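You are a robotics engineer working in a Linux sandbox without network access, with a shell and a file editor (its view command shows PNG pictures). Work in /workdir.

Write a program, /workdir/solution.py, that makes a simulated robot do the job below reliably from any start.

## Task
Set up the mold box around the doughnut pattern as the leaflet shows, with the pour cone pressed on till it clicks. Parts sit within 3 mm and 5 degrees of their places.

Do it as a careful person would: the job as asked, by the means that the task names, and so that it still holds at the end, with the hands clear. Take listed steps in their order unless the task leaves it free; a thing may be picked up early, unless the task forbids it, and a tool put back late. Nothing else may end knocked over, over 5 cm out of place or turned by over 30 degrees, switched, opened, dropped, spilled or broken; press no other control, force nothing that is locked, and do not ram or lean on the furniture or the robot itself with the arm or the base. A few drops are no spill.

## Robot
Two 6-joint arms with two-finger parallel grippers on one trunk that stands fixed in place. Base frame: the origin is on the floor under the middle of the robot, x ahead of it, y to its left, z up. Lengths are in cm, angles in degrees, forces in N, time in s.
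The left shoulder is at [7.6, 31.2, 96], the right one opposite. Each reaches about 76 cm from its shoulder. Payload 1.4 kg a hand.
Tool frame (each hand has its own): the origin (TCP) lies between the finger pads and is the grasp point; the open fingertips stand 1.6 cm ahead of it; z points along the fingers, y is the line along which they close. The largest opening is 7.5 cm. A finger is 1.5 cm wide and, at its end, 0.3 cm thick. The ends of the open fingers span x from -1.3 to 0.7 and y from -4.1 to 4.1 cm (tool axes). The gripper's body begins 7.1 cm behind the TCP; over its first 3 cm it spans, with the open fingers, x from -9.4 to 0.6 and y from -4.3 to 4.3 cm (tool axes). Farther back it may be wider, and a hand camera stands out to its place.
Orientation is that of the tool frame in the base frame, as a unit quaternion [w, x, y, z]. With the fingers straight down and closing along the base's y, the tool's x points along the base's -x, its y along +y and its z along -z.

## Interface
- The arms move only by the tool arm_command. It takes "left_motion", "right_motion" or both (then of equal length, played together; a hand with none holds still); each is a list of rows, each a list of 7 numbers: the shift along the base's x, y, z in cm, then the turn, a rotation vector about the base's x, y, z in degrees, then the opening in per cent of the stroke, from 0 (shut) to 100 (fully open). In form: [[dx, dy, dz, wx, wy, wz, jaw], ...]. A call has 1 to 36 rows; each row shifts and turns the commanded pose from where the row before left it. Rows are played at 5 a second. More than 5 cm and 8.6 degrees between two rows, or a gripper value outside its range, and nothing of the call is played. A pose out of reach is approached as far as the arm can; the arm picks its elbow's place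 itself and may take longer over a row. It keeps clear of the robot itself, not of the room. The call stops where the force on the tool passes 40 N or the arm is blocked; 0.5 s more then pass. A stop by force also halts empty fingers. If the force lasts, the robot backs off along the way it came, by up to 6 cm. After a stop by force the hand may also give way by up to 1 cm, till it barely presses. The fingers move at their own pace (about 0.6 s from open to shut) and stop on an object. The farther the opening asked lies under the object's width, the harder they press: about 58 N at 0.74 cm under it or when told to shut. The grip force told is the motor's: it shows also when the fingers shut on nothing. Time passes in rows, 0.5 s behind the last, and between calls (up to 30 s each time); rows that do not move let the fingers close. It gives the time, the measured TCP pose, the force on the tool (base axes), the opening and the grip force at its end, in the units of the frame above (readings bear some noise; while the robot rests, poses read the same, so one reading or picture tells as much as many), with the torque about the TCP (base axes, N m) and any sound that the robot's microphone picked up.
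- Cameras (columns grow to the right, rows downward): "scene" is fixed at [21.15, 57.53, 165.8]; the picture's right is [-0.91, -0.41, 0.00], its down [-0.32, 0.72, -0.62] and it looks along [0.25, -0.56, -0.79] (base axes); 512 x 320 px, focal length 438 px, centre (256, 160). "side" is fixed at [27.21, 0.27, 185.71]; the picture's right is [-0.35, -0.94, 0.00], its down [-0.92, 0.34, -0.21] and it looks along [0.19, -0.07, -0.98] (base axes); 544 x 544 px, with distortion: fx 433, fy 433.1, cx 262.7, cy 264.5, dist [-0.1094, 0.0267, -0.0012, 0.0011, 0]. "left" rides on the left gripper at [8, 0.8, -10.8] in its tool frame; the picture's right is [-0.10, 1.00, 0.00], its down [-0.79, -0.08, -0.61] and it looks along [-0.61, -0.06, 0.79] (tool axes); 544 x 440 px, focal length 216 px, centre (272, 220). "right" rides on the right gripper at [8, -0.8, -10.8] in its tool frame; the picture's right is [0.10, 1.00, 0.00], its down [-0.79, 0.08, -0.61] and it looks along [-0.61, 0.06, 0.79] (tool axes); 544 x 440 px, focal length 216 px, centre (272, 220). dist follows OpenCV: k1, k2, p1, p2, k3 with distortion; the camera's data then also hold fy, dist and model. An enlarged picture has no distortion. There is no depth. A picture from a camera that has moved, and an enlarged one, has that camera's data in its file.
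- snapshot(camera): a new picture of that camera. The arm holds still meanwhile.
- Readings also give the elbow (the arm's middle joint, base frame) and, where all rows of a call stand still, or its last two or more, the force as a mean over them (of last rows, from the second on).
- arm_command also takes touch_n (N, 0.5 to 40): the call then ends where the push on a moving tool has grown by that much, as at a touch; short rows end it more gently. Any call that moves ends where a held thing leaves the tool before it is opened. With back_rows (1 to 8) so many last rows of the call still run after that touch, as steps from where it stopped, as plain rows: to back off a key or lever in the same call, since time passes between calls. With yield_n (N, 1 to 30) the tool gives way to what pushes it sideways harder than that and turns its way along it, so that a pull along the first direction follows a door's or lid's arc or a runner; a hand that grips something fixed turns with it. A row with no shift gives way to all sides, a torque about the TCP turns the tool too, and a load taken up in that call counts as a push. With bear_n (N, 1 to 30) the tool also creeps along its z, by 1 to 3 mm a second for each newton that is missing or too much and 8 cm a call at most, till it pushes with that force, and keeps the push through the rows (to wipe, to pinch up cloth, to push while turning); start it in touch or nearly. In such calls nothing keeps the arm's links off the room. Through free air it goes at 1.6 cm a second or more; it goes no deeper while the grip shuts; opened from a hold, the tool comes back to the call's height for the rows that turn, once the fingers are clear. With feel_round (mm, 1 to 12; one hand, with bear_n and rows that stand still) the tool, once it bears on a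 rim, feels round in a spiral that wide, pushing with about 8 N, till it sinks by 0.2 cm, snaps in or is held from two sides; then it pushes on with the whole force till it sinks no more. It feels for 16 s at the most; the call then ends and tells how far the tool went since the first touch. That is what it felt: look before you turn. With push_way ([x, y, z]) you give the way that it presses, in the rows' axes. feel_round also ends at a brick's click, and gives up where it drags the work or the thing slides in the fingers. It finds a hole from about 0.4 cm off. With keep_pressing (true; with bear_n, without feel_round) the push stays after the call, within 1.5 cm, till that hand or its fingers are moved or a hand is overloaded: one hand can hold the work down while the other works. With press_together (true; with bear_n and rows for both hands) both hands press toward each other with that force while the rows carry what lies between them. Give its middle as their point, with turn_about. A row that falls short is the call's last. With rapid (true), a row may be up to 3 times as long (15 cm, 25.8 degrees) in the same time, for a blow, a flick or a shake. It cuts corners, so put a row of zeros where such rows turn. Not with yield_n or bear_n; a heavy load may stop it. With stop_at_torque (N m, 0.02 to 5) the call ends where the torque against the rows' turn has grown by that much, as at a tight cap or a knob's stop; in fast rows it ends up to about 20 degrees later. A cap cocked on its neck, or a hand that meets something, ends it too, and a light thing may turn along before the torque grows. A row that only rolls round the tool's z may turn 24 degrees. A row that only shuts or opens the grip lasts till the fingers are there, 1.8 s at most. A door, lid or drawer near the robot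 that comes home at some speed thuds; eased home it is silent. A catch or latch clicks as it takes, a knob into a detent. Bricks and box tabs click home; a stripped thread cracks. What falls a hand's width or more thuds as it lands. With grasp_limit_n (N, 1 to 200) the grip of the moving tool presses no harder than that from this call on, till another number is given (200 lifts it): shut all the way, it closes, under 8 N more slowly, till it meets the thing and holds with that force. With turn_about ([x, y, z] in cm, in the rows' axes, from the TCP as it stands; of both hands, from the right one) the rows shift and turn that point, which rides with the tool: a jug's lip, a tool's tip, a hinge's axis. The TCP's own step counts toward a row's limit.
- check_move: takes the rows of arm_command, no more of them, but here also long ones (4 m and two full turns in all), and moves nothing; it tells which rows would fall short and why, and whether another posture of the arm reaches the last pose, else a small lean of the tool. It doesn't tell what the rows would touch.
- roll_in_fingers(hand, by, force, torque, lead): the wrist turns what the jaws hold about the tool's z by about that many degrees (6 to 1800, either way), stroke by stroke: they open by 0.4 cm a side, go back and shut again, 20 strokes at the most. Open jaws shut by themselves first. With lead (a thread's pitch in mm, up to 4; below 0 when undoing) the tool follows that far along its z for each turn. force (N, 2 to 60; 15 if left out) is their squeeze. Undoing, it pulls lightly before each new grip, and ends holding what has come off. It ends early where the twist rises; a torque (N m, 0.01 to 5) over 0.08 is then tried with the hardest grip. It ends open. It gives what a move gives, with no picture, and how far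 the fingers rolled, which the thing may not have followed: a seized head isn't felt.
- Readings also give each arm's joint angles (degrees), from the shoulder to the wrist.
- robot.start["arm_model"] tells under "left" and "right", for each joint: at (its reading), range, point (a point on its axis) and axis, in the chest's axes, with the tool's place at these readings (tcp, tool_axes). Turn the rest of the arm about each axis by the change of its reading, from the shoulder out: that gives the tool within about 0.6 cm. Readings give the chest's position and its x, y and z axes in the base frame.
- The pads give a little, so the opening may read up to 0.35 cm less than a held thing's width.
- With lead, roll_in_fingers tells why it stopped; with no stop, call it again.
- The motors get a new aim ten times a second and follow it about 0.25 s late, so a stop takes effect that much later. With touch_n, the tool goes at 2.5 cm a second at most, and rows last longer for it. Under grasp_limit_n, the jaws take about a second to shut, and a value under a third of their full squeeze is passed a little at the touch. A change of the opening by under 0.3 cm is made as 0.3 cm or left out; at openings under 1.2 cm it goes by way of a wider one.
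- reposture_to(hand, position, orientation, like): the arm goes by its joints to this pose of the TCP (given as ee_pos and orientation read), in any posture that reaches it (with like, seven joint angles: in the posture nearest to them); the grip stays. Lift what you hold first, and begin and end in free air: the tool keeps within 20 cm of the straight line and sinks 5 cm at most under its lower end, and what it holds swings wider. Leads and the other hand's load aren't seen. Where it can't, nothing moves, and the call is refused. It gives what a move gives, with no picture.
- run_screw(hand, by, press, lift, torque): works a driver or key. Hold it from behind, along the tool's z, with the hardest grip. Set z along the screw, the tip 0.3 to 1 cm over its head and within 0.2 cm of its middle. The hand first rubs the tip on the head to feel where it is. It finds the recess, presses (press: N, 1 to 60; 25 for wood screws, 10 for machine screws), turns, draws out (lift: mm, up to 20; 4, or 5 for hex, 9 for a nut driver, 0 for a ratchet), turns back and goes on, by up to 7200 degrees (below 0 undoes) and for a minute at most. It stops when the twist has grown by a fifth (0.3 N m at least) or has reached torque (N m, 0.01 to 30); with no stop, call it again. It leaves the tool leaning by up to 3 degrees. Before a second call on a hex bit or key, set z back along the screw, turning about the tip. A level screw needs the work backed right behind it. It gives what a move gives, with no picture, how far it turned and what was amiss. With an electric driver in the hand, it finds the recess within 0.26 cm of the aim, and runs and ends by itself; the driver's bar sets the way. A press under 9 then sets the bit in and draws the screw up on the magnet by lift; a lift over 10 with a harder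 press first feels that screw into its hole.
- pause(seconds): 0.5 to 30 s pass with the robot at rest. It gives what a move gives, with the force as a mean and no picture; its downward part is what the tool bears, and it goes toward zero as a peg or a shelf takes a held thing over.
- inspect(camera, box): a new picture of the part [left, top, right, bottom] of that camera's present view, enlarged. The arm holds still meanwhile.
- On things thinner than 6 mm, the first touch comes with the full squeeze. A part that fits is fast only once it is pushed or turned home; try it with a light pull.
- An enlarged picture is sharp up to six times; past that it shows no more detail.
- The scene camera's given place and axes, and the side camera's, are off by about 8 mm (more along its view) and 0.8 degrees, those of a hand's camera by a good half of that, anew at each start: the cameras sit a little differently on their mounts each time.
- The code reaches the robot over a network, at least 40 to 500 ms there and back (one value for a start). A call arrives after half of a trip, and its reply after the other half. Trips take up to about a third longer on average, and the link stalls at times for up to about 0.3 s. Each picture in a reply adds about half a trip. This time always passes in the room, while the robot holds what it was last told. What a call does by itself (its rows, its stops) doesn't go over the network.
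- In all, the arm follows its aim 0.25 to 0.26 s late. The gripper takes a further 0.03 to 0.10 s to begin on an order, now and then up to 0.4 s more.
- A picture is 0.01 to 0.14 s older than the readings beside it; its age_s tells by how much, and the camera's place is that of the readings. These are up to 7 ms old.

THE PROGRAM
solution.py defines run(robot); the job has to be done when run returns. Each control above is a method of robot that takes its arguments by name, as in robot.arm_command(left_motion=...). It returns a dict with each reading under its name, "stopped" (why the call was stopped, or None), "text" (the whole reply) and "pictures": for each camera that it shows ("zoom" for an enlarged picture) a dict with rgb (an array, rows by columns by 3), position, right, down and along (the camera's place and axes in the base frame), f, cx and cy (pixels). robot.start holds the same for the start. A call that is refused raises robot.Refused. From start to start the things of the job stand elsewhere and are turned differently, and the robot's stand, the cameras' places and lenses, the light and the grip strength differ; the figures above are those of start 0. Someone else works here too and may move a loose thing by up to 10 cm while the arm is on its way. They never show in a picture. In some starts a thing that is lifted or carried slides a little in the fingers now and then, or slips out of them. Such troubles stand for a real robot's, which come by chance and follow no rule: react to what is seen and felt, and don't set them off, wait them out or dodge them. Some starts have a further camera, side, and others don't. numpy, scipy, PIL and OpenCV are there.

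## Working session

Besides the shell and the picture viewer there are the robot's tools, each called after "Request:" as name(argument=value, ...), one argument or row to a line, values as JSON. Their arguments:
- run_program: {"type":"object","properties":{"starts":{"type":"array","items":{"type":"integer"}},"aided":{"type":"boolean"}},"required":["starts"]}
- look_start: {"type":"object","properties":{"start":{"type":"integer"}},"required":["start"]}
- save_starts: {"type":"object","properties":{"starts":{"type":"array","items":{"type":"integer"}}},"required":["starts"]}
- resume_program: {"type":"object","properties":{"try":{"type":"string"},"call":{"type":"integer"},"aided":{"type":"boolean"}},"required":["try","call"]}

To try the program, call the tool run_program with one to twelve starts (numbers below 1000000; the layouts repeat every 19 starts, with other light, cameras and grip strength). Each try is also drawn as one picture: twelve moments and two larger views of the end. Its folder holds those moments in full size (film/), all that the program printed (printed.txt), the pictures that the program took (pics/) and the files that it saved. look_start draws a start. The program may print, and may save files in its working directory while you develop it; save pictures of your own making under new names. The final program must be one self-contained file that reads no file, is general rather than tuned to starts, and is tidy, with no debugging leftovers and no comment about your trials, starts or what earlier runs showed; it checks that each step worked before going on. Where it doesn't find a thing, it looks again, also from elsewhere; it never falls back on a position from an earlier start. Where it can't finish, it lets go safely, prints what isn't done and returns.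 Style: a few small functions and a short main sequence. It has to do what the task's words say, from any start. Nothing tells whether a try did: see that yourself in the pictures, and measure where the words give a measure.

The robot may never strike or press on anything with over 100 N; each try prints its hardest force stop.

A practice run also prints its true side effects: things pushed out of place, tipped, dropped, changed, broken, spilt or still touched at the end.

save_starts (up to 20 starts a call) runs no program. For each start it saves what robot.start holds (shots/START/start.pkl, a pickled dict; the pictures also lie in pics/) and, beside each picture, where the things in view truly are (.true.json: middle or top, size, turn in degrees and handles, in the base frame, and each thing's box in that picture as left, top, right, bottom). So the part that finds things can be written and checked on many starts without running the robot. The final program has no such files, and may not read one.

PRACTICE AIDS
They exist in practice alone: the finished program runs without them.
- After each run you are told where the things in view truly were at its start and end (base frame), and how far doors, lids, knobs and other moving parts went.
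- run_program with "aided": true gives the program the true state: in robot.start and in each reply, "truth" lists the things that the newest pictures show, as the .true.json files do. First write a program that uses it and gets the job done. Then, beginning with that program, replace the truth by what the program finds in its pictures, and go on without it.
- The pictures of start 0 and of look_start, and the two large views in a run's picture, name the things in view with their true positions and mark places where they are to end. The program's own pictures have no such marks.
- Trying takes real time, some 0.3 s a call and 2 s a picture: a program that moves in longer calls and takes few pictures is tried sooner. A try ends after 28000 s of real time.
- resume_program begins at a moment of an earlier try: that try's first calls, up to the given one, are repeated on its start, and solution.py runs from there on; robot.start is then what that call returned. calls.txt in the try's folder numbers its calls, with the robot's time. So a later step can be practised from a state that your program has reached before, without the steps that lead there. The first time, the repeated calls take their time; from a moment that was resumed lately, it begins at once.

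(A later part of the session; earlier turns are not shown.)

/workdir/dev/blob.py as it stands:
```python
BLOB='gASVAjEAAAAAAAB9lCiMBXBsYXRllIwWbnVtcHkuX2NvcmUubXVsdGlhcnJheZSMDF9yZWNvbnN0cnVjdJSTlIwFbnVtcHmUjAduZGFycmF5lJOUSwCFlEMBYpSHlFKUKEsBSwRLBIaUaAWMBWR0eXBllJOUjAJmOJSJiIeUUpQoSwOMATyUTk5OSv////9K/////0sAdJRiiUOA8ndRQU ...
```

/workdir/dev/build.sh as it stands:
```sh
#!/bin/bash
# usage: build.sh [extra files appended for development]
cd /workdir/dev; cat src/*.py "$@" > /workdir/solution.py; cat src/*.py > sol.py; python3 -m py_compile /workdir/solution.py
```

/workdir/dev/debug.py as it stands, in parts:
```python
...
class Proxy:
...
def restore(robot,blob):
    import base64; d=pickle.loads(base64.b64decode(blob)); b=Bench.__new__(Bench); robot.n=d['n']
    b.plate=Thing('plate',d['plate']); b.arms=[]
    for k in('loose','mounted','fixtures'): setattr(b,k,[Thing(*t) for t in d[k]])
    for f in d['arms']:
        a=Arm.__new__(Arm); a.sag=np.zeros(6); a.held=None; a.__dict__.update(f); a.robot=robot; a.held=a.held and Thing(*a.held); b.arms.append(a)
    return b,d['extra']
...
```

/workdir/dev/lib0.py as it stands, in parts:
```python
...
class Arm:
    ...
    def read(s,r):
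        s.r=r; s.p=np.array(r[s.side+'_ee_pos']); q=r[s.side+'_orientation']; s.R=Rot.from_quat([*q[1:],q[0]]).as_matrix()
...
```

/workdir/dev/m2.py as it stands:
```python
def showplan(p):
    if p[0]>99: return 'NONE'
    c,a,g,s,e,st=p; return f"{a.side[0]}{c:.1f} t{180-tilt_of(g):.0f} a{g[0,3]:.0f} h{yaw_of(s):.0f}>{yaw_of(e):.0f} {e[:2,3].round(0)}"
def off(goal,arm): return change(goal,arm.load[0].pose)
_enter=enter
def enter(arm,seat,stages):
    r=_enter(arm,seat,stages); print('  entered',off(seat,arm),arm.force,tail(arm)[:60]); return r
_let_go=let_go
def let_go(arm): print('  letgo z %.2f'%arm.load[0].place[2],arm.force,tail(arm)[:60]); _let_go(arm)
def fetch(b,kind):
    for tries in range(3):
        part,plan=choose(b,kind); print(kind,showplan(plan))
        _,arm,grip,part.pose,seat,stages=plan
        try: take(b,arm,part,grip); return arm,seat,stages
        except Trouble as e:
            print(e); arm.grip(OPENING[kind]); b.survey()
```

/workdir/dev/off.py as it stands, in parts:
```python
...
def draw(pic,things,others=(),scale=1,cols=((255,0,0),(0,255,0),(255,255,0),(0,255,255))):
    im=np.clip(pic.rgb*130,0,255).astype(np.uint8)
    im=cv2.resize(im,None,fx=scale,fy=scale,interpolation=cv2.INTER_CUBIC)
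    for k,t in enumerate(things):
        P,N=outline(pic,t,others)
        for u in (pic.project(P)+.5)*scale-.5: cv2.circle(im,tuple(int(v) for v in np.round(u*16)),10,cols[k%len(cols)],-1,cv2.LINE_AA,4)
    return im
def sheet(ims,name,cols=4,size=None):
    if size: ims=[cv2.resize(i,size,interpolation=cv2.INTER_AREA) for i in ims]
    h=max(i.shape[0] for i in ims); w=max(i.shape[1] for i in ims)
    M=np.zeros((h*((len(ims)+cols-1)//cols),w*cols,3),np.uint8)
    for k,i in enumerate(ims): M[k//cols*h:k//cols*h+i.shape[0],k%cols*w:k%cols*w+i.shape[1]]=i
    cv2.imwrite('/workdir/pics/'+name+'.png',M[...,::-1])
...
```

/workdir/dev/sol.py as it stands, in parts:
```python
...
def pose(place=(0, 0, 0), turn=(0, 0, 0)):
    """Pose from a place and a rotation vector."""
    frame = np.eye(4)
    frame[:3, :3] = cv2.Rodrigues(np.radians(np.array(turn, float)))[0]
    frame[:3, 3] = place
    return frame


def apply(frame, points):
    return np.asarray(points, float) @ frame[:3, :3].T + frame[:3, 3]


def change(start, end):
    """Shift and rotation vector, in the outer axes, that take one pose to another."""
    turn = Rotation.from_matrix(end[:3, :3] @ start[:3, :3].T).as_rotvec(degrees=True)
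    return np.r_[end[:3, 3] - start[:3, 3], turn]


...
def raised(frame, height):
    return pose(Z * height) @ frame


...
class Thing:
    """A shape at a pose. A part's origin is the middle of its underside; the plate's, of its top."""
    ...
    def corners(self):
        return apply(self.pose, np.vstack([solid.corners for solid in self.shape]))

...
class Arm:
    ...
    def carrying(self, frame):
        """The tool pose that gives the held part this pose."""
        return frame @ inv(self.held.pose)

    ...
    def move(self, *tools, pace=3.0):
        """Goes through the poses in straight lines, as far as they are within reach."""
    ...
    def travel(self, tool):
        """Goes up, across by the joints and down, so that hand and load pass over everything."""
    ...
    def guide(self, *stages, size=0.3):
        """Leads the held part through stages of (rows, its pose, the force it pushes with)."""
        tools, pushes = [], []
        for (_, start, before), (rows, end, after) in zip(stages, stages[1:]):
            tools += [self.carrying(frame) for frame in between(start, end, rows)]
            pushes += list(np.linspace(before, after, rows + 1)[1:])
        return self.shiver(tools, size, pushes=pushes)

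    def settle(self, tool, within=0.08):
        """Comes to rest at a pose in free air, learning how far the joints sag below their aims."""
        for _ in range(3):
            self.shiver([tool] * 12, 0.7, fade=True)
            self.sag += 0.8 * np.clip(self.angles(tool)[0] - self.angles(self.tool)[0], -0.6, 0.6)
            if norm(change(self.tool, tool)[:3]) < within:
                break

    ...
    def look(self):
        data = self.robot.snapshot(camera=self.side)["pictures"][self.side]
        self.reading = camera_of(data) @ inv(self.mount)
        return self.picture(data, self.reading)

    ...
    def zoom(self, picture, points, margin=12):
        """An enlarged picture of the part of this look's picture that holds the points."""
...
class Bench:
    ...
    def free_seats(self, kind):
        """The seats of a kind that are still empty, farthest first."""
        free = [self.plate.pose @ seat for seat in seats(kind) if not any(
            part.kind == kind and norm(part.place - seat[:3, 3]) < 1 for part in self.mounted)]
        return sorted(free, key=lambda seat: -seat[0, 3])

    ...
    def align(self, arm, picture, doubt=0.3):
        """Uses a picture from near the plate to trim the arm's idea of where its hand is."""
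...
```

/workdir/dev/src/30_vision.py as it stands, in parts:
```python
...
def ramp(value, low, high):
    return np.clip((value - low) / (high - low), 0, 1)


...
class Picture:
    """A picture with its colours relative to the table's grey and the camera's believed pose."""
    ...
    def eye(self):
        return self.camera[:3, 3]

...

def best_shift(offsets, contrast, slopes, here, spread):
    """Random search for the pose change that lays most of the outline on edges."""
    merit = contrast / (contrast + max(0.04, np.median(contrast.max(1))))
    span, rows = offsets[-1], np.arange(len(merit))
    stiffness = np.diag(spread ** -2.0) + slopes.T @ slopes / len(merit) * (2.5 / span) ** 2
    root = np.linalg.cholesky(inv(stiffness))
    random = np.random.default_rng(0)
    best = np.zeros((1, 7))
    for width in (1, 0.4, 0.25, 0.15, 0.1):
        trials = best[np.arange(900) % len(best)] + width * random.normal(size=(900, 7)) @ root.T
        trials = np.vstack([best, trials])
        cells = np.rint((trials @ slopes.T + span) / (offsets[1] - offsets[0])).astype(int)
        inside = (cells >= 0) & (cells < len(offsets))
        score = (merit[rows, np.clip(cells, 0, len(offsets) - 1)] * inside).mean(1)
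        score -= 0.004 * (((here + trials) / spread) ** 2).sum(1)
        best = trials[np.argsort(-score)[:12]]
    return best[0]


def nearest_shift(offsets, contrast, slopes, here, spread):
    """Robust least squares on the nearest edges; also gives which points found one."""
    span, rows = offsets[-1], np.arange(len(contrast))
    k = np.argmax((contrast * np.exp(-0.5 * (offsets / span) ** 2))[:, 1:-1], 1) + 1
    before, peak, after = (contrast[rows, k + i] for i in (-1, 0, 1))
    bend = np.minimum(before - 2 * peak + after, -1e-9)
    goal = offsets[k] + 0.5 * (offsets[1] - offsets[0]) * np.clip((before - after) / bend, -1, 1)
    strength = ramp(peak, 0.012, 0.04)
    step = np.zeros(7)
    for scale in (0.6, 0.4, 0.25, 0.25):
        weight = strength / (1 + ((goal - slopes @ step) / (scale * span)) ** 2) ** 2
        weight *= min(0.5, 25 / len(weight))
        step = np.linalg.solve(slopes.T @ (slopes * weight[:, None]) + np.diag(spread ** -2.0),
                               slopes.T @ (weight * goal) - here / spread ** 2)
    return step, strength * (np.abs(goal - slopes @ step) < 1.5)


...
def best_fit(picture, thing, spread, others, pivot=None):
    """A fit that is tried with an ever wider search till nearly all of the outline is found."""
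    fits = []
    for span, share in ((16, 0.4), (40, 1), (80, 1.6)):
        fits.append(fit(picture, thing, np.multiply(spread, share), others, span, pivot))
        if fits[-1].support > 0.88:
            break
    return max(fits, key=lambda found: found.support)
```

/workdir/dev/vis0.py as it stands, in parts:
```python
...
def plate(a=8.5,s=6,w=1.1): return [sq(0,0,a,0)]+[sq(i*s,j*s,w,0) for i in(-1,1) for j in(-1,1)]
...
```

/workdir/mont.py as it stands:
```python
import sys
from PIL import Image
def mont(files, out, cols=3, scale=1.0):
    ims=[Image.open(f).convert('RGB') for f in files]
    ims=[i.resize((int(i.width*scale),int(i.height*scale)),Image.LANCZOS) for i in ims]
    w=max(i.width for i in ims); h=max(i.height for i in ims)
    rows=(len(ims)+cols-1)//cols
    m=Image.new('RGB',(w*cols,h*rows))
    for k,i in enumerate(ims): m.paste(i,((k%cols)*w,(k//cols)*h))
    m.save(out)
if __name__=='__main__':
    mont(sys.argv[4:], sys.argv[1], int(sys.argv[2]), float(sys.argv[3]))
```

View /workdir/pics/a.png

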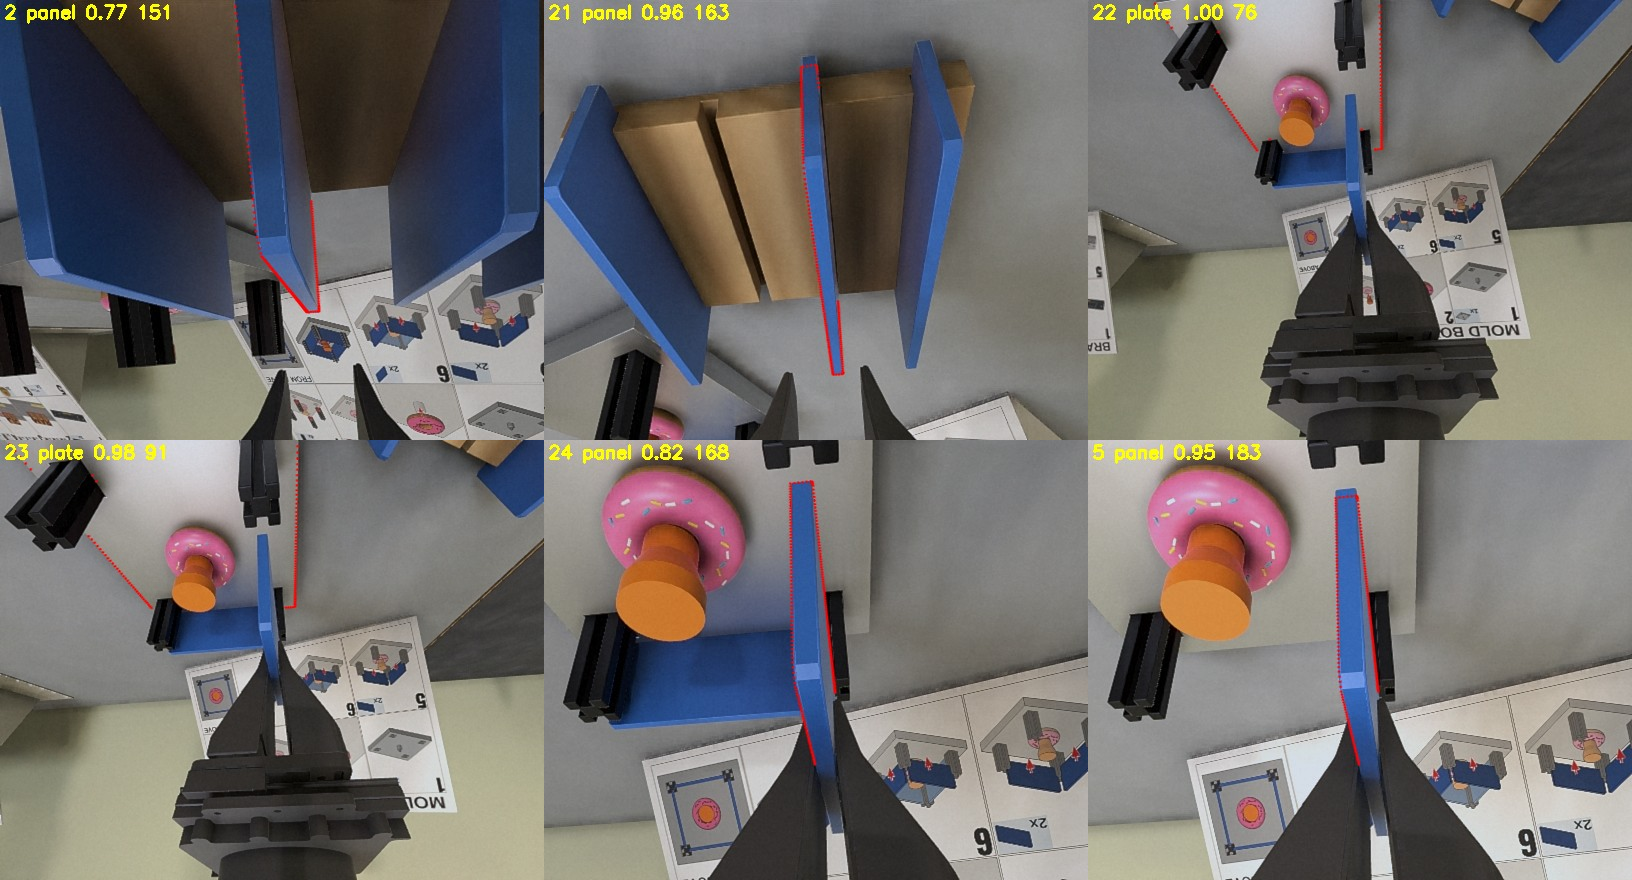

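```bash
cd /workdir/dev; python3 - <<'EOF'
import re
s=open('src/30_vision.py').read()
s=s.replace('''def best_shift(offsets, contrast, slopes, here, spread):
    """Random search for the pose change that lays most of the outline on edges."""
    merit = contrast / (contrast + max(0.04, np.median(contrast.max(1))))
''','''def importance(slopes, spread):
    """Weights, 1 on average, that favour the few points which alone pin some movement down."""
    lever = (slopes @ inv(slopes.T @ slopes + np.diag(spread ** -2.0)) * slopes).sum(1)
    return 0.5 + 0.5 * lever / lever.mean()


def best_shift(offsets, contrast, slopes, here, spread):
    """Random search for the pose change that lays most of the outline on edges."""
    merit = contrast / (contrast + max(0.04, np.median(contrast.max(1))))
    merit *= importance(slopes, spread)[:, None]
''')
s=s.replace('''    strength = ramp(peak, 0.012, 0.04)
    step = np.zeros(7)
    for scale in (0.6, 0.4, 0.25, 0.25):
        weight = strength / (1 + ((goal - slopes @ step) / (scale * span)) ** 2) ** 2
''','''    strength, step = ramp(peak, 0.012, 0.04) * importance(slopes, spread), np.zeros(7)
    for scale in (0.6, 0.4, 0.25, 0.25):
        weight = strength / (1 + ((goal - slopes @ step) / (scale * span)) ** 2) ** 2
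''')
open('src/30_vision.py','w').write(s)
EOF
./build.sh; cat > t16.py <<'EOF'
from off import *
import sys
def load(f):
    data,cam,grey,th,spread,others,pivot=pickle.load(open(f,'rb'))
    return Picture(data,cam,grey,[]),Thing(*th),spread,[Thing(*o) for o in others],pivot
rng=np.random.default_rng(0); ims=[]
for f in sys.argv[1:]:
    p,t,sp,ot,pv=load(f); D=[]
    for k in range(6):
        g=Thing(t.kind,t.pose@pose(Z*3)@pose(rng.uniform(-1,1,3)*[.4,.03,.4]*(k>0),rng.uniform(-1,1,3)*[0,2*(pv is not None),0]*(k>0))@pose(-Z*3))
        r=best_fit(p,g,sp,ot,pv); D.append(np.r_[change(np.eye(4),inv(t.pose)@r.pose),r.swell,r.support])
        if k==0: ims.append(draw(p,[r],ot))
    D=np.array(D); print(f[-14:],D[0],'sd',D.std(0)[[0,2,4]])
sheet(ims,'a',3)
EOF
R=/workdir/runs; python3 t16.py $R/029_start8/fits/0{02,05,21,24}*.pkl $R/030_start8/fits/0{02,05}*.pkl
```

```text
/002_panel.pkl [-0.18  0.03  0.02  0.3  -0.47  0.83  0.06  0.76] sd [0.08 0.01 0.06]
/005_panel.pkl [-0.45  0.01 -0.06  0.07 -1.9  -0.16 -0.82  0.67] sd [0.03 0.04 0.51]
/021_panel.pkl [-0.35  0.18  0.12  0.01 -0.04  0.16  0.02  0.94] sd [0.01 0.02 0.03]
/024_panel.pkl [-0.41  0.02  0.08  0.35  0.72  0.05 -0.31  0.79] sd [0.05 0.14 0.88]
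/002_panel.pkl [-0.37  0.09  0.13 -0.01 -0.05 -0.06 -0.14  0.91] sd [0.01 0.02 0.02]
/005_panel.pkl [-0.13  0.   -0.02  0.04  0.29 -0.01  0.28  0.98] sd [0.18 0.12 0.89]
```

View /workdir/pics/a.png

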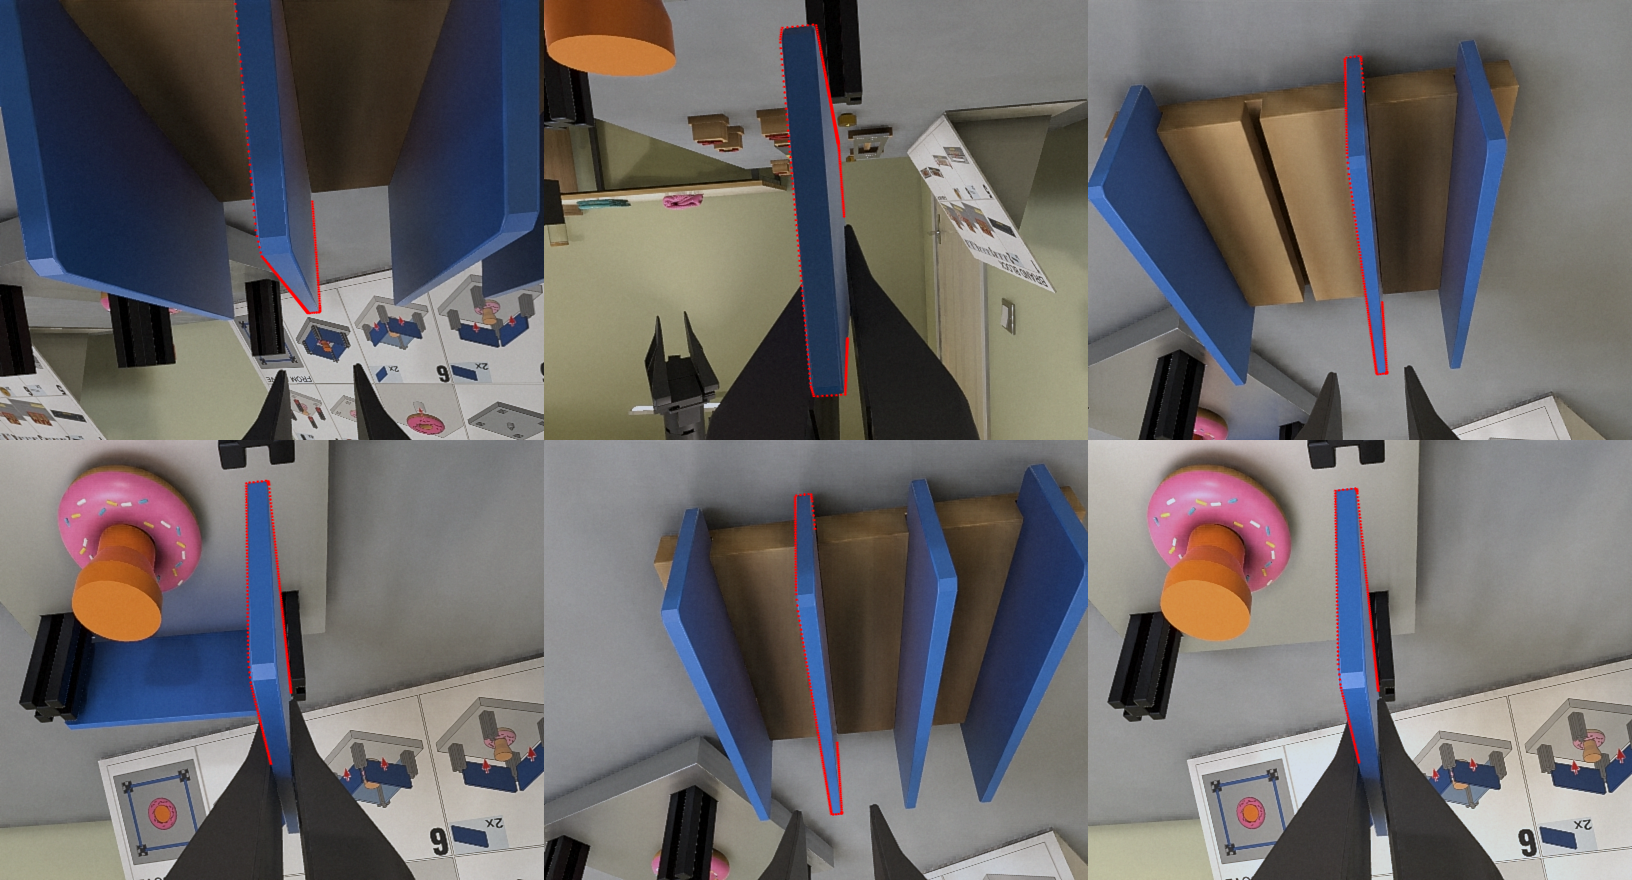

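```bash
cd /workdir/dev; sed -i 's/if fits\[-1\].support > 0.88:/if fits[-1].support > 0.95:/' src/30_vision.py; cat > m7.py <<'EOF'
def dipped(s,lean,inset,depth):
    return pose([0,s*(.31-inset),5.6-depth],-X*s*lean)@pose(-Y*s*.25)
def sim(s,L=12):
    return [(0,dipped(s,L,.38,-.6),(0,0,0)),(6,dipped(s,L,.38,.35),(0,0,-.5)),(10,dipped(s,L,-.1,.5),(0,2*s,-1)),(4,dipped(s,L,-.1,.7),(0,1.5*s,-1)),
            (10,dipped(s,0,.06,1),(0,.5*s,-1.5))]
def ends(arm,seat):
    P=apply(inv(seat)@arm.load[0].pose,[[-5.15,0,0],[5.15,0,0]]); return np.r_[5.6-P[:,2],P[:,1],P[:,0].mean()]
def see(arm,p):
    g=arm.load[0]; s=best_fit(arm.zoom(p,g.corners(),25),g,[.3,.06,.3,.5,2,.5],p.hand,arm.tool); d=change(np.eye(4),inv(g.pose)@s.pose)
    arm.held.pose=inv(arm.tool)@s.pose; return '%.2f'%s.support+str(d[[0,2,4]])
def run(robot):
    robot=Proxy(robot); b,x=restore(robot,BLOB); rng=np.random.default_rng(0)
    F=b.free_seats('panel'); b.mounted+=[Thing('panel',inv(b.plate.pose)@F[k]) for k in (0,2)]
    for n in range(2):
        arm,seat,stages=fetch(b,'panel')
        above=raised(seat,7.4)
        arm.travel(raised(arm.carrying(above), 2) @ pose(-3 * Z)); b.align(arm, arm.look())
        for k in range(10):
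            arm.move(arm.carrying(above)); arm.settle(arm.carrying(above),.15); p=arm.look(); ok=b.align(arm,p,.12); t=see(arm,p)
            err=rng.uniform(-1,1,6)*[.2,.2,.1,0,1,.8]*(k>1); s=(1,-1)[k%2]
            S=seat@pose(Z*5.6)@pose(err[:3],err[3:])@pose(-Z*5.6)
            last=_enter(arm,S,sim(s)); e=ends(arm,seat); e2=0
            if e[:2].min()>.5:
                arm.guide(last,(6,raised(seat,3.2),-1*Z),(2,raised(seat,3.2),-1*Z)); e2=ends(arm,seat)[:2].min()
            print(k,s,ok,t,'err',err[[0,1,2,4,5]].round(1),e,'%.1f'%e2)
            if k>=7 and e2>1.8: break
            arm.guide((0,arm.load[0].pose,0*Z),(10,raised(seat,6.4),0*Z))
        else: return
        arm.guide((0,raised(seat,3.2),-Z),(8,seat,-Z),(3,seat,-3*Z)); print(ends(arm,seat))
        let_go(arm); b.mounted.append(Thing('panel',inv(b.plate.pose)@seat))
EOF
./build.sh debug.py m2.py blob.py m7.py
```

```text
(no output)
```

Request:
resume_program(
  try="026_start8",
  call=227,
)

```text
start 8: the program ran to its end; ended at 1163 s after 207 calls; force stops 0; side effects: none; picture: runs/031_start8/film.png
truly, at the start (base frame, cm): doughnut pattern middle [41.8, -28.7, 74.9], turned -129.0 degrees; corner post middle [52.7, 21.4, 77.5], turned -146.0 degrees; corner post middle [38.7, -14.9, 77.5], turned 0.0 degrees; corner post middle [61.1, -10.7, 77.5], turned 55.0 degrees; corner post middle [61.0, -22.4, 77.5], turned -153.0 degrees; mold panel middle [45.0, 29.5, 77.3], turned -22.0 degrees; mold panel middle [43.6, 26.1, 77.3], turned -22.0 degrees; mold panel middle [42.3, 22.8, 77.3], turned -22.0 degrees; mold panel middle [41.0, 19.4, 77.3], turned -22.0 degrees; pour cone middle [35.9, -8.5, 75.8], turned -140.0 degrees; letter a block middle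 [41.8, -36.0, 75.6], turned -90.0 degrees; display sign middle [49.8, 61.2, 83.5], turned 180.0 degrees; letter m block middle [50.3, -36.0, 75.6], turned -90.0 degrees; letter c block middle [41.8, -43.5, 75.6], turned -90.0 degrees; slotted block middle [43.0, 24.5, 74.8], turned -112.0 degrees; sign rest middle [49.8, 61.5, 75.0], turned -90.0 degrees
truly, at the end (base frame, cm): doughnut pattern middle [52.9, 5.6, 77.1], turned -87.0 degrees; corner post middle [58.8, 11.5, 78.3], turned 180.0 degrees; corner post middle [46.8, 11.5, 78.3], turned 91.0 degrees; corner post middle [58.8, -0.5, 78.3], turned 0.0 degrees; corner post middle [46.8, -0.5, 78.3], turned -180.0 degrees; mold panel middle [45.0, 29.6, 77.3], turned -22.0 degrees; mold panel middle [43.7, 26.2, 77.3], turned -22.0 degrees; mold panel middle [48.0, 5.0, 79.0], turned -89.0 degrees; mold panel middle [52.9, 11.5, 79.0], turned -1.0 degrees; pour cone middle [52.8, 5.5, 79.8], turned -113.0 degrees; mold base middle [52.8, 5.5, 76.5], turned -90.0 degrees; slotted block middle [43.0, 24.6, 74.8], turned -112.0 degrees; letter c block middle [41.8, -43.5, 75.6], turned -90.0 degrees; letter a block middle [41.8, -36.0, 75.6], turned -90.0 degrees; letter t block middle [50.3, -43.5, 75.6], turned -90.0 degrees; letter m block middle [50.3, -36.0, 75.6], turned -90.0 degrees
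panel l0.4 t25 a0 h-25>-4 [54. 10.]
  bfit 2 panel  0.95 169 [-0.4  0.1  0.2  0.1  0.  -0.2]
0 1 True 0.98[0.02 0.02 0.01] err [ 0. -0. -0.  0.  0.] [ 0.51  0.15 -0.02  0.03  0.81] 0.0
1 -1 True 0.98[ 0.    0.   -0.06] err [ 0.  0.  0.  0. -0.] [ 1.11  1.19 -0.04 -0.04 -0.11] 2.5
2 1 True 0.98[ 0.    0.   -0.07] err [ 0.1 -0.2  0.   0.7  0.1] [ 0.16 -0.09 -0.28 -0.23  0.97] 0.0
  bfit 11 panel held 0.98 192 [ 0.2  0.   0.3  0.  -2.1 -0.2]
3 -1 True 0.98[ 0.04 -0.33 -2.1 ] err [-0.1 -0.  -0.1  0.3  0.2] [ 0.47  0.11 -0.12 -0.01  0.91] 0.0
4 1 True 0.98[ 0.02 -0.   -0.17] err [ 0.  -0.   0.1  0.4  0.2] [0.25 0.03 0.01 0.11 0.79] 0.0
5 -1 True 0.96[ 0.02 -0.01 -0.14] err [ 0.1 -0.  -0.1  0.1 -0.3] [ 1.19  1.33 -0.02 -0.06 -0.15] 2.6
6 1 True 0.96[ 0.01 -0.01 -0.13] err [-0.   0.2  0.1  0.1 -0.3] [0.26 0.06 0.33 0.31 0.57] 0.0
7 -1 True 0.98[ 0.02 -0.01 -0.12] err [ 0.  -0.1 -0.  -0.5  0.2] [ 1.24  1.23 -0.06 -0.   -0.24] 2.5
[ 5.36  5.48  0.04  0.02 -0.23]
  letgo z 76.38 [0.8 0.4 4.3] 
panel l0.7 t25 a0 h-25>-94 [48.  5.]
  bfit 21 panel  0.91 163 [-0.4  0.2  0.1 -0.  -0.1 -0.2]
0 1 True 0.80[ 0.01  0.05 -0.02] err [-0.  0.  0.  0. -0.] [ 1.26  1.24 -0.11 -0.06  0.04] 2.5
1 -1 True 0.82[-0.01  0.02  0.08] err [-0. -0. -0. -0. -0.] [ 1.12  1.2  -0.31 -0.27 -0.08] 2.4
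2 1 True 0.83[-0.04  0.04  0.12] err [-0.  -0.1 -0.1 -0.4  0.3] [ 1.25  1.18 -0.09 -0.06  0.11] 2.6
3 -1 True 0.82[-0.09  0.09  0.68] err [-0.1  0.2 -0.   0.3  0.7] [0.4  0.35 0.42 0.58 0.03] 0.0
4 1 True 0.80[-0.33  0.24  2.85] err [-0.   0.2 -0.   0.2  0.8] [ 1.3   1.4  -0.01  0.1  -0.13] 2.7
5 -1 True 0.83[-0.04 -0.24 -0.77] err [ 0.2 -0.   0.1  0.1  0.5] [-0.06 -0.37  0.51  0.63  0.88] 0.0
6 1 True 0.86[ 0.08 -0.05 -0.69] err [-0.   0.1  0.  -0.8  0.4] [ 1.33  1.22 -0.01  0.09 -0.17] 2.4
7 -1 True 0.85[ 0.06 -0.02 -0.6 ] err [ 0.2  0.2 -0.1  1.   0.7] [1.16 1.33 0.58 0.78 0.09] 2.4
[5.37 5.24 0.76 0.73 0.41]
  letgo z 76.50 [-2.4  2.3  4.9]
```

```bash
cd /workdir/dev; python3 - <<'EOF'
s=open('m7.py').read()
a=s.index('def sim'); b=s.index('def ends')
s=s[:a]+'''def sim(s,L=12):
    return [(0,dipped(s,L,.38,-.6),(0,0,0)),(5,dipped(s,L,.38,.05),(0,0,-.3)),(3,dipped(s,L,.38,.1),(0,0,-1.5)),(10,dipped(s,L,-.1,.1),(0,1.5*s,-2.2)),(4,dipped(s,L,-.1,.3),(0,1.2*s,-2.5)),
            (10,dipped(s,0,.06,.5),(0,.4*s,-3.5))]
'''+s[b:]
s=s.replace("if e[:2].min()>.5:","if e[:2].min()>.4 and abs(e[2:4]).max()<.5:")
open('m7.py','w').write(s)
EOF
./build.sh debug.py m2.py blob.py m7.py
```

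```text
(no output)
```

Request:
resume_program(
  try="026_start8",
  call=227,
)

```text
start 8: the program ran to its end; ended at 1272 s after 241 calls; force stops 0; side effects: none; picture: runs/032_start8/film.png
truly, at the start (base frame, cm): doughnut pattern middle [41.8, -28.7, 74.9], turned -129.0 degrees; corner post middle [52.7, 21.4, 77.5], turned -146.0 degrees; corner post middle [38.7, -14.9, 77.5], turned 0.0 degrees; corner post middle [61.1, -10.7, 77.5], turned 55.0 degrees; corner post middle [61.0, -22.4, 77.5], turned -153.0 degrees; mold panel middle [45.0, 29.5, 77.3], turned -22.0 degrees; mold panel middle [43.6, 26.1, 77.3], turned -22.0 degrees; mold panel middle [42.3, 22.8, 77.3], turned -22.0 degrees; mold panel middle [41.0, 19.4, 77.3], turned -22.0 degrees; pour cone middle [35.9, -8.5, 75.8], turned -140.0 degrees; letter a block middle [41.8, -36.0, 75.6], turned -90.0 degrees; display sign middle [49.8, 61.2, 83.5], turned 180.0 degrees; letter m block middle [50.3, -36.0, 75.6], turned -90.0 degrees; letter c block middle [41.8, -43.5, 75.6], turned -90.0 degrees; slotted block middle [43.0, 24.5, 74.8], turned -112.0 degrees; sign rest middle [49.8, 61.5, 75.0], turned -90.0 degrees
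truly, at the end (base frame, cm): doughnut pattern middle [52.9, 5.6, 77.1], turned -87.0 degrees; corner post middle [58.8, 11.5, 78.3], turned 180.0 degrees; corner post middle [46.8, 11.5, 78.3], turned 90.0 degrees; corner post middle [58.8, -0.5, 78.3], turned 0.0 degrees; corner post middle [46.8, -0.5, 78.3], turned 180.0 degrees; mold panel middle [45.0, 29.5, 77.3], turned -22.0 degrees; mold panel middle [43.7, 26.2, 77.3], turned -22.0 degrees; mold panel middle [46.9, 5.4, 79.0], turned -90.0 degrees; mold panel middle [52.9, 11.5, 79.0], turned 0.0 degrees; pour cone middle [52.8, 5.5, 79.8], turned -113.0 degrees; mold base middle [52.8, 5.5, 76.5], turned -90.0 degrees; slotted block middle [43.0, 24.6, 74.8], turned -112.0 degrees; letter c block middle [41.8, -43.5, 75.6], turned -90.0 degrees; letter a block middle [41.8, -36.0, 75.6], turned -90.0 degrees; letter t block middle [50.3, -43.5, 75.6], turned -90.0 degrees; letter m block middle [50.3, -36.0, 75.6], turned -90.0 degrees
panel l0.4 t25 a0 h-25>-4 [54. 10.]
  bfit 2 panel  0.91 161 [-0.4  0.   0.2 -0.  -0.1 -0.1]
0 1 True 0.96[ 0.01 -0.03  0.01] err [ 0. -0. -0.  0.  0.] [ 0.57  0.59  0.03  0.04 -0.13] 2.3
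  bfit 7 panel held 0.98 194 [ 0.3  0.   0.3  0.  -2.1 -0.2]
1 -1 True 0.98[ 0.04 -0.36 -2.08] err [ 0.  0.  0.  0. -0.] [ 0.24  0.01 -0.4  -0.42  0.35] 0.0
2 1 True 0.97[ 0.01 -0.01 -0.13] err [ 0.1 -0.2  0.   0.7  0.1] [ 0.55  0.92  0.03  0.05 -0.51] 2.5
3 -1 True 0.98[ 0.01 -0.01 -0.12] err [-0.1 -0.  -0.1  0.3  0.2] [ 0.89  1.08  0.14  0.19 -0.48] 2.6
4 1 True 0.97[ 0.01 -0.01 -0.09] err [ 0.  -0.   0.1  0.4  0.2] [ 0.6   0.84  0.15  0.2  -0.47] 2.6
5 -1 True 0.99[ 0.01 -0.01 -0.09] err [ 0.1 -0.  -0.1  0.1 -0.3] [ 0.3   0.01 -0.52 -0.6   0.46] 0.0
6 1 True 0.98[ 0.01 -0.   -0.06] err [-0.   0.2  0.1  0.1 -0.3] [ 0.6   0.77  0.22  0.21 -0.49] 2.4
7 -1 True 0.98[ 0.   -0.   -0.05] err [ 0.  -0.1 -0.  -0.5  0.2] [ 0.21 -0.19 -0.12 -0.01  0.66] 0.0
8 1 True 0.95[-0.06 -0.24 -1.06] err [-0.2  0.1  0.1  0.8 -0.7] [ 0.7   0.87  0.16 -0.02 -0.29] 2.5
[ 5.29  5.37  0.08  0.05 -0.38]
  letgo z 76.47 [-4.1  2.1  7. ] 
panel l0.7 t25 a0 h-25>-94 [48.  5.]
  bfit 23 panel  0.96 173 [-0.4  0.2  0.1 -0.  -0.  -0.2]
0 1 True 0.86[-0.09 -0.06  0.12] err [-0. -0. -0. -0. -0.] [0.2  0.07 0.81 0.87 0.32] 0.0
1 -1 True 0.84[-0.02  0.01  0.1 ] err [-0. -0. -0. -0.  0.] [ 0.48  0.6  -0.21 -0.18 -0.32] 2.3
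2 1 True 0.87[-0.04 -0.19 -0.79] err [-0.1  0.2 -0.   0.3  0.7] [ 0.64  0.76 -0.07  0.05 -0.3 ] 2.6
3 -1 True 0.86[ 0.01 -0.   -0.06] err [-0.   0.2 -0.   0.2  0.8] [ 0.11 -0.03  0.1   0.28  0.26] 0.0
4 1 True 0.84[ 0.04 -0.01 -0.41] err [ 0.2 -0.   0.1  0.1  0.5] [ 0.92  1.04 -0.17 -0.04 -0.15] 2.5
5 -1 True 0.81[ 0.01 -0.01 -0.05] err [-0.   0.1  0.  -0.8  0.4] [ 0.56  0.58 -0.21 -0.11 -0.22] 2.3
6 1 True 0.86[ 0.01 -0.   -0.16] err [ 0.2  0.2 -0.1  1.   0.7] [ 0.98  1.38 -0.15  0.01 -0.1 ] 2.5
7 -1 True 0.85[ 0.02 -0.01 -0.17] err [-0.1  0.2  0.1 -0.  -0.4] [ 0.53  0.66  0.73  0.68 -0.34] 0.0
  bfit 42 panel held 0.84 174 [ 0.4  0.   0.2  0.1 -1.1 -0.1]
8 1 True 0.84[-0.2  -0.36 -1.11] err [ 0.1  0.2 -0.  -0.1  0.7] [ 0.87  1.06  0.03  0.18 -0.21] 2.5
[ 5.28  5.34 -0.19 -0.16 -0.2 ]
  letgo z 76.49 [-0.6  0.4 12. ]
```

```bash
cd /workdir/dev; python3 - <<'EOF'
s=open('m7.py').read()
a=s.index('def sim'); b=s.index('def ends')
s=s[:a]+'''def sim(s,L=17):
    return [(0,dipped(s,L,.4,-.6),(0,0,0)),(5,dipped(s,L,.4,.1),(0,0,-.3)),(5,dipped(s,L,.4,.2),(0,0,-2.2)),
            (12,dipped(s,L,0,.2),(0,1.2*s,-2.8)),(8,dipped(s,L,.4,.2),(0,-.6*s,-3)),(12,dipped(s,L,0,.3),(0,1.4*s,-3.2)),
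            (14,dipped(s,0,.06,.55),(0,.4*s,-3.5))]
'''+s[b:]
open('m7.py','w').write(s)
EOF
./build.sh debug.py m2.py blob.py m7.py
```

```text
(no output)
```

Request:
resume_program(
  try="026_start8",
  call=227,
)

```text
start 8: the program ran to its end; ended at 1309 s after 239 calls; force stops 0; side effects: none; picture: runs/033_start8/film.png
truly, at the start (base frame, cm): doughnut pattern middle [41.8, -28.7, 74.9], turned -129.0 degrees; corner post middle [52.7, 21.4, 77.5], turned -146.0 degrees; corner post middle [38.7, -14.9, 77.5], turned 0.0 degrees; corner post middle [61.1, -10.7, 77.5], turned 55.0 degrees; corner post middle [61.0, -22.4, 77.5], turned -153.0 degrees; mold panel middle [45.0, 29.5, 77.3], turned -22.0 degrees; mold panel middle [43.6, 26.1, 77.3], turned -22.0 degrees; mold panel middle [42.3, 22.8, 77.3], turned -22.0 degrees; mold panel middle [41.0, 19.4, 77.3], turned -22.0 degrees; pour cone middle [35.9, -8.5, 75.8], turned -140.0 degrees; letter a block middle [41.8, -36.0, 75.6], turned -90.0 degrees; display sign middle [49.8, 61.2, 83.5], turned 180.0 degrees; letter m block middle [50.3, -36.0, 75.6], turned -90.0 degrees; letter c block middle [41.8, -43.5, 75.6], turned -90.0 degrees; slotted block middle [43.0, 24.5, 74.8], turned -112.0 degrees; sign rest middle [49.8, 61.5, 75.0], turned -90.0 degrees
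truly, at the end (base frame, cm): doughnut pattern middle [52.9, 5.6, 77.1], turned -87.0 degrees; corner post middle [58.8, 11.5, 78.3], turned 180.0 degrees; corner post middle [46.8, 11.6, 78.3], turned 90.0 degrees; corner post middle [58.8, -0.5, 78.3], turned 0.0 degrees; corner post middle [46.8, -0.6, 78.3], turned 180.0 degrees; mold panel middle [45.2, 29.8, 77.3], turned -22.0 degrees; mold panel middle [43.8, 26.5, 77.3], turned -22.0 degrees; mold panel middle [46.8, 5.7, 81.4], turned -90.0 degrees; mold panel middle [52.9, 11.5, 79.0], turned -1.0 degrees; pour cone middle [52.8, 5.5, 79.8], turned -113.0 degrees; mold base middle [52.8, 5.5, 76.5], turned -90.0 degrees; slotted block middle [43.2, 24.8, 74.8], turned -112.0 degrees; letter c block middle [41.8, -43.5, 75.6], turned -90.0 degrees; letter a block middle [41.8, -36.0, 75.6], turned -90.0 degrees; letter t block middle [50.3, -43.5, 75.6], turned -90.0 degrees; letter m block middle [50.3, -36.0, 75.6], turned -90.0 degrees
panel l0.4 t25 a0 h-25>-4 [54. 10.]
  bfit 2 panel  0.95 170 [-0.4  0.1  0.2  0.  -0.  -0.2]
0 1 True 0.96[0.   0.02 0.1 ] err [ 0. -0. -0.  0.  0.] [ 0.68  0.79  0.19  0.22 -0.34] 2.4
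1 -1 True 0.96[-0.01  0.01  0.01] err [ 0.  0.  0.  0. -0.] [ 1.13  1.26  0.05  0.06 -0.36] 2.5
2 1 True 0.98[-0.01  0.01  0.02] err [ 0.1 -0.2  0.   0.7  0.1] [ 0.74  1.1   0.    0.03 -0.34] 2.7
3 -1 True 0.98[-0.   -0.   -0.02] err [-0.1 -0.  -0.1  0.3  0.2] [ 1.02  1.19  0.05  0.11 -0.44] 2.7
4 1 True 0.95[ 0.01 -0.   -0.05] err [ 0.  -0.   0.1  0.4  0.2] [ 0.53  0.71 -0.02  0.05 -0.41] 2.4
5 -1 True 0.97[ 0.    0.   -0.02] err [ 0.1 -0.  -0.1  0.1 -0.3] [ 0.81  0.96  0.04 -0.01 -0.39] 2.3
6 1 True 0.96[-0.11 -0.14 -0.13] err [-0.   0.2  0.1  0.1 -0.3] [ 0.69  0.83  0.35  0.34 -0.35] 2.5
7 -1 True 0.98[ 0.02 -0.02 -0.11] err [ 0.  -0.1 -0.  -0.5  0.2] [ 0.9   0.95  0.14  0.19 -0.43] 2.6
[ 5.44  5.46  0.11  0.11 -0.21]
  letgo z 76.35 [-4.1  2.3  3.5] 
panel l0.7 t25 a0 h-25>-94 [48.  5.]
  bfit 21 panel  0.96 173 [-0.3  0.4  0.2  0.2 -0.  -0.6]
0 1 False 0.88[-0.01 -0.04 -0.04] err [-0.  0.  0.  0. -0.] [ 0.62  0.9  -1.79 -1.66 -0.64] 0.0
1 -1 False 0.84[-0.01  0.01  0.1 ] err [-0. -0. -0. -0. -0.] [ 1.15  1.24 -0.09 -0.1  -0.32] 2.7
2 1 True 0.85[-0.03  0.03  0.13] err [-0.  -0.1 -0.1 -0.4  0.3] [ 1.49  1.66 -1.17 -1.04 -0.51] 0.0
3 -1 True 0.82[-0.08  0.08  0.49] err [-0.1  0.2 -0.   0.3  0.7] [ 0.91  1.07 -0.13 -0.03 -0.42] 2.8
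4 1 False 0.84[-0.02  0.01  0.15] err [-0.   0.2 -0.   0.2  0.8] [ 1.17  1.4  -0.17  0.03 -0.19] 2.5
  bfit 34 panel held 0.52 93 [-0.7 -0.  -0.3 -0.3  0.8 -0.3]
5 -1 True 0.52[0.44 0.54 0.76] err [ 0.2 -0.   0.1  0.1  0.5] [ 0.93  1.09 -0.25 -0.11 -0.31] 2.2
  bfit 36 panel held 0.45 84 [-0.1  0.  -0.  -0.   0.1  0. ]
6 1 True 0.45[0.06 0.04 0.06] err [-0.   0.1  0.  -0.8  0.4] [ 1.27  1.36 -0.59 -0.43 -0.38] 0.0
  bfit 38 panel held 0.46 85 [-0.1 -0.  -0.1 -0.2  0.6 -0.1]
7 -1 True 0.46[-0.01  0.18  0.61] err [ 0.2  0.2 -0.1  1.   0.7] [ 1.32  1.58 -0.33 -0.21 -0.23] 2.3
[ 4.55  3.95 -0.72 -0.64  0.72]
  letgo z 77.55 [-1.   4.7 31.2]
```

```bash
cd /workdir; ls runs/033_start8/fits/*.jpg | sed -n 21,40p | xargs -n1 basename | tr '\n' ' '; python3 mont.py pics/a.png 3 1 runs/033_start8/fits/02[23]*.jpg runs/033_start8/fits/03[1-4]*.jpg; grep -n "slid\|slip\|left the" runs/033_start8/replies.txt | head
```

```text
021_panel.jpg 022_plate.jpg 023_plate.jpg 024_panel.jpg 025_plate.jpg 026_panel.jpg 027_plate.jpg 028_panel.jpg 029_plate.jpg 030_panel.jpg 031_plate.jpg 032_panel.jpg 033_plate.jpg 034_panel.jpg 035_plate.jpg 036_panel.jpg 037_plate.jpg 038_panel.jpg 
```

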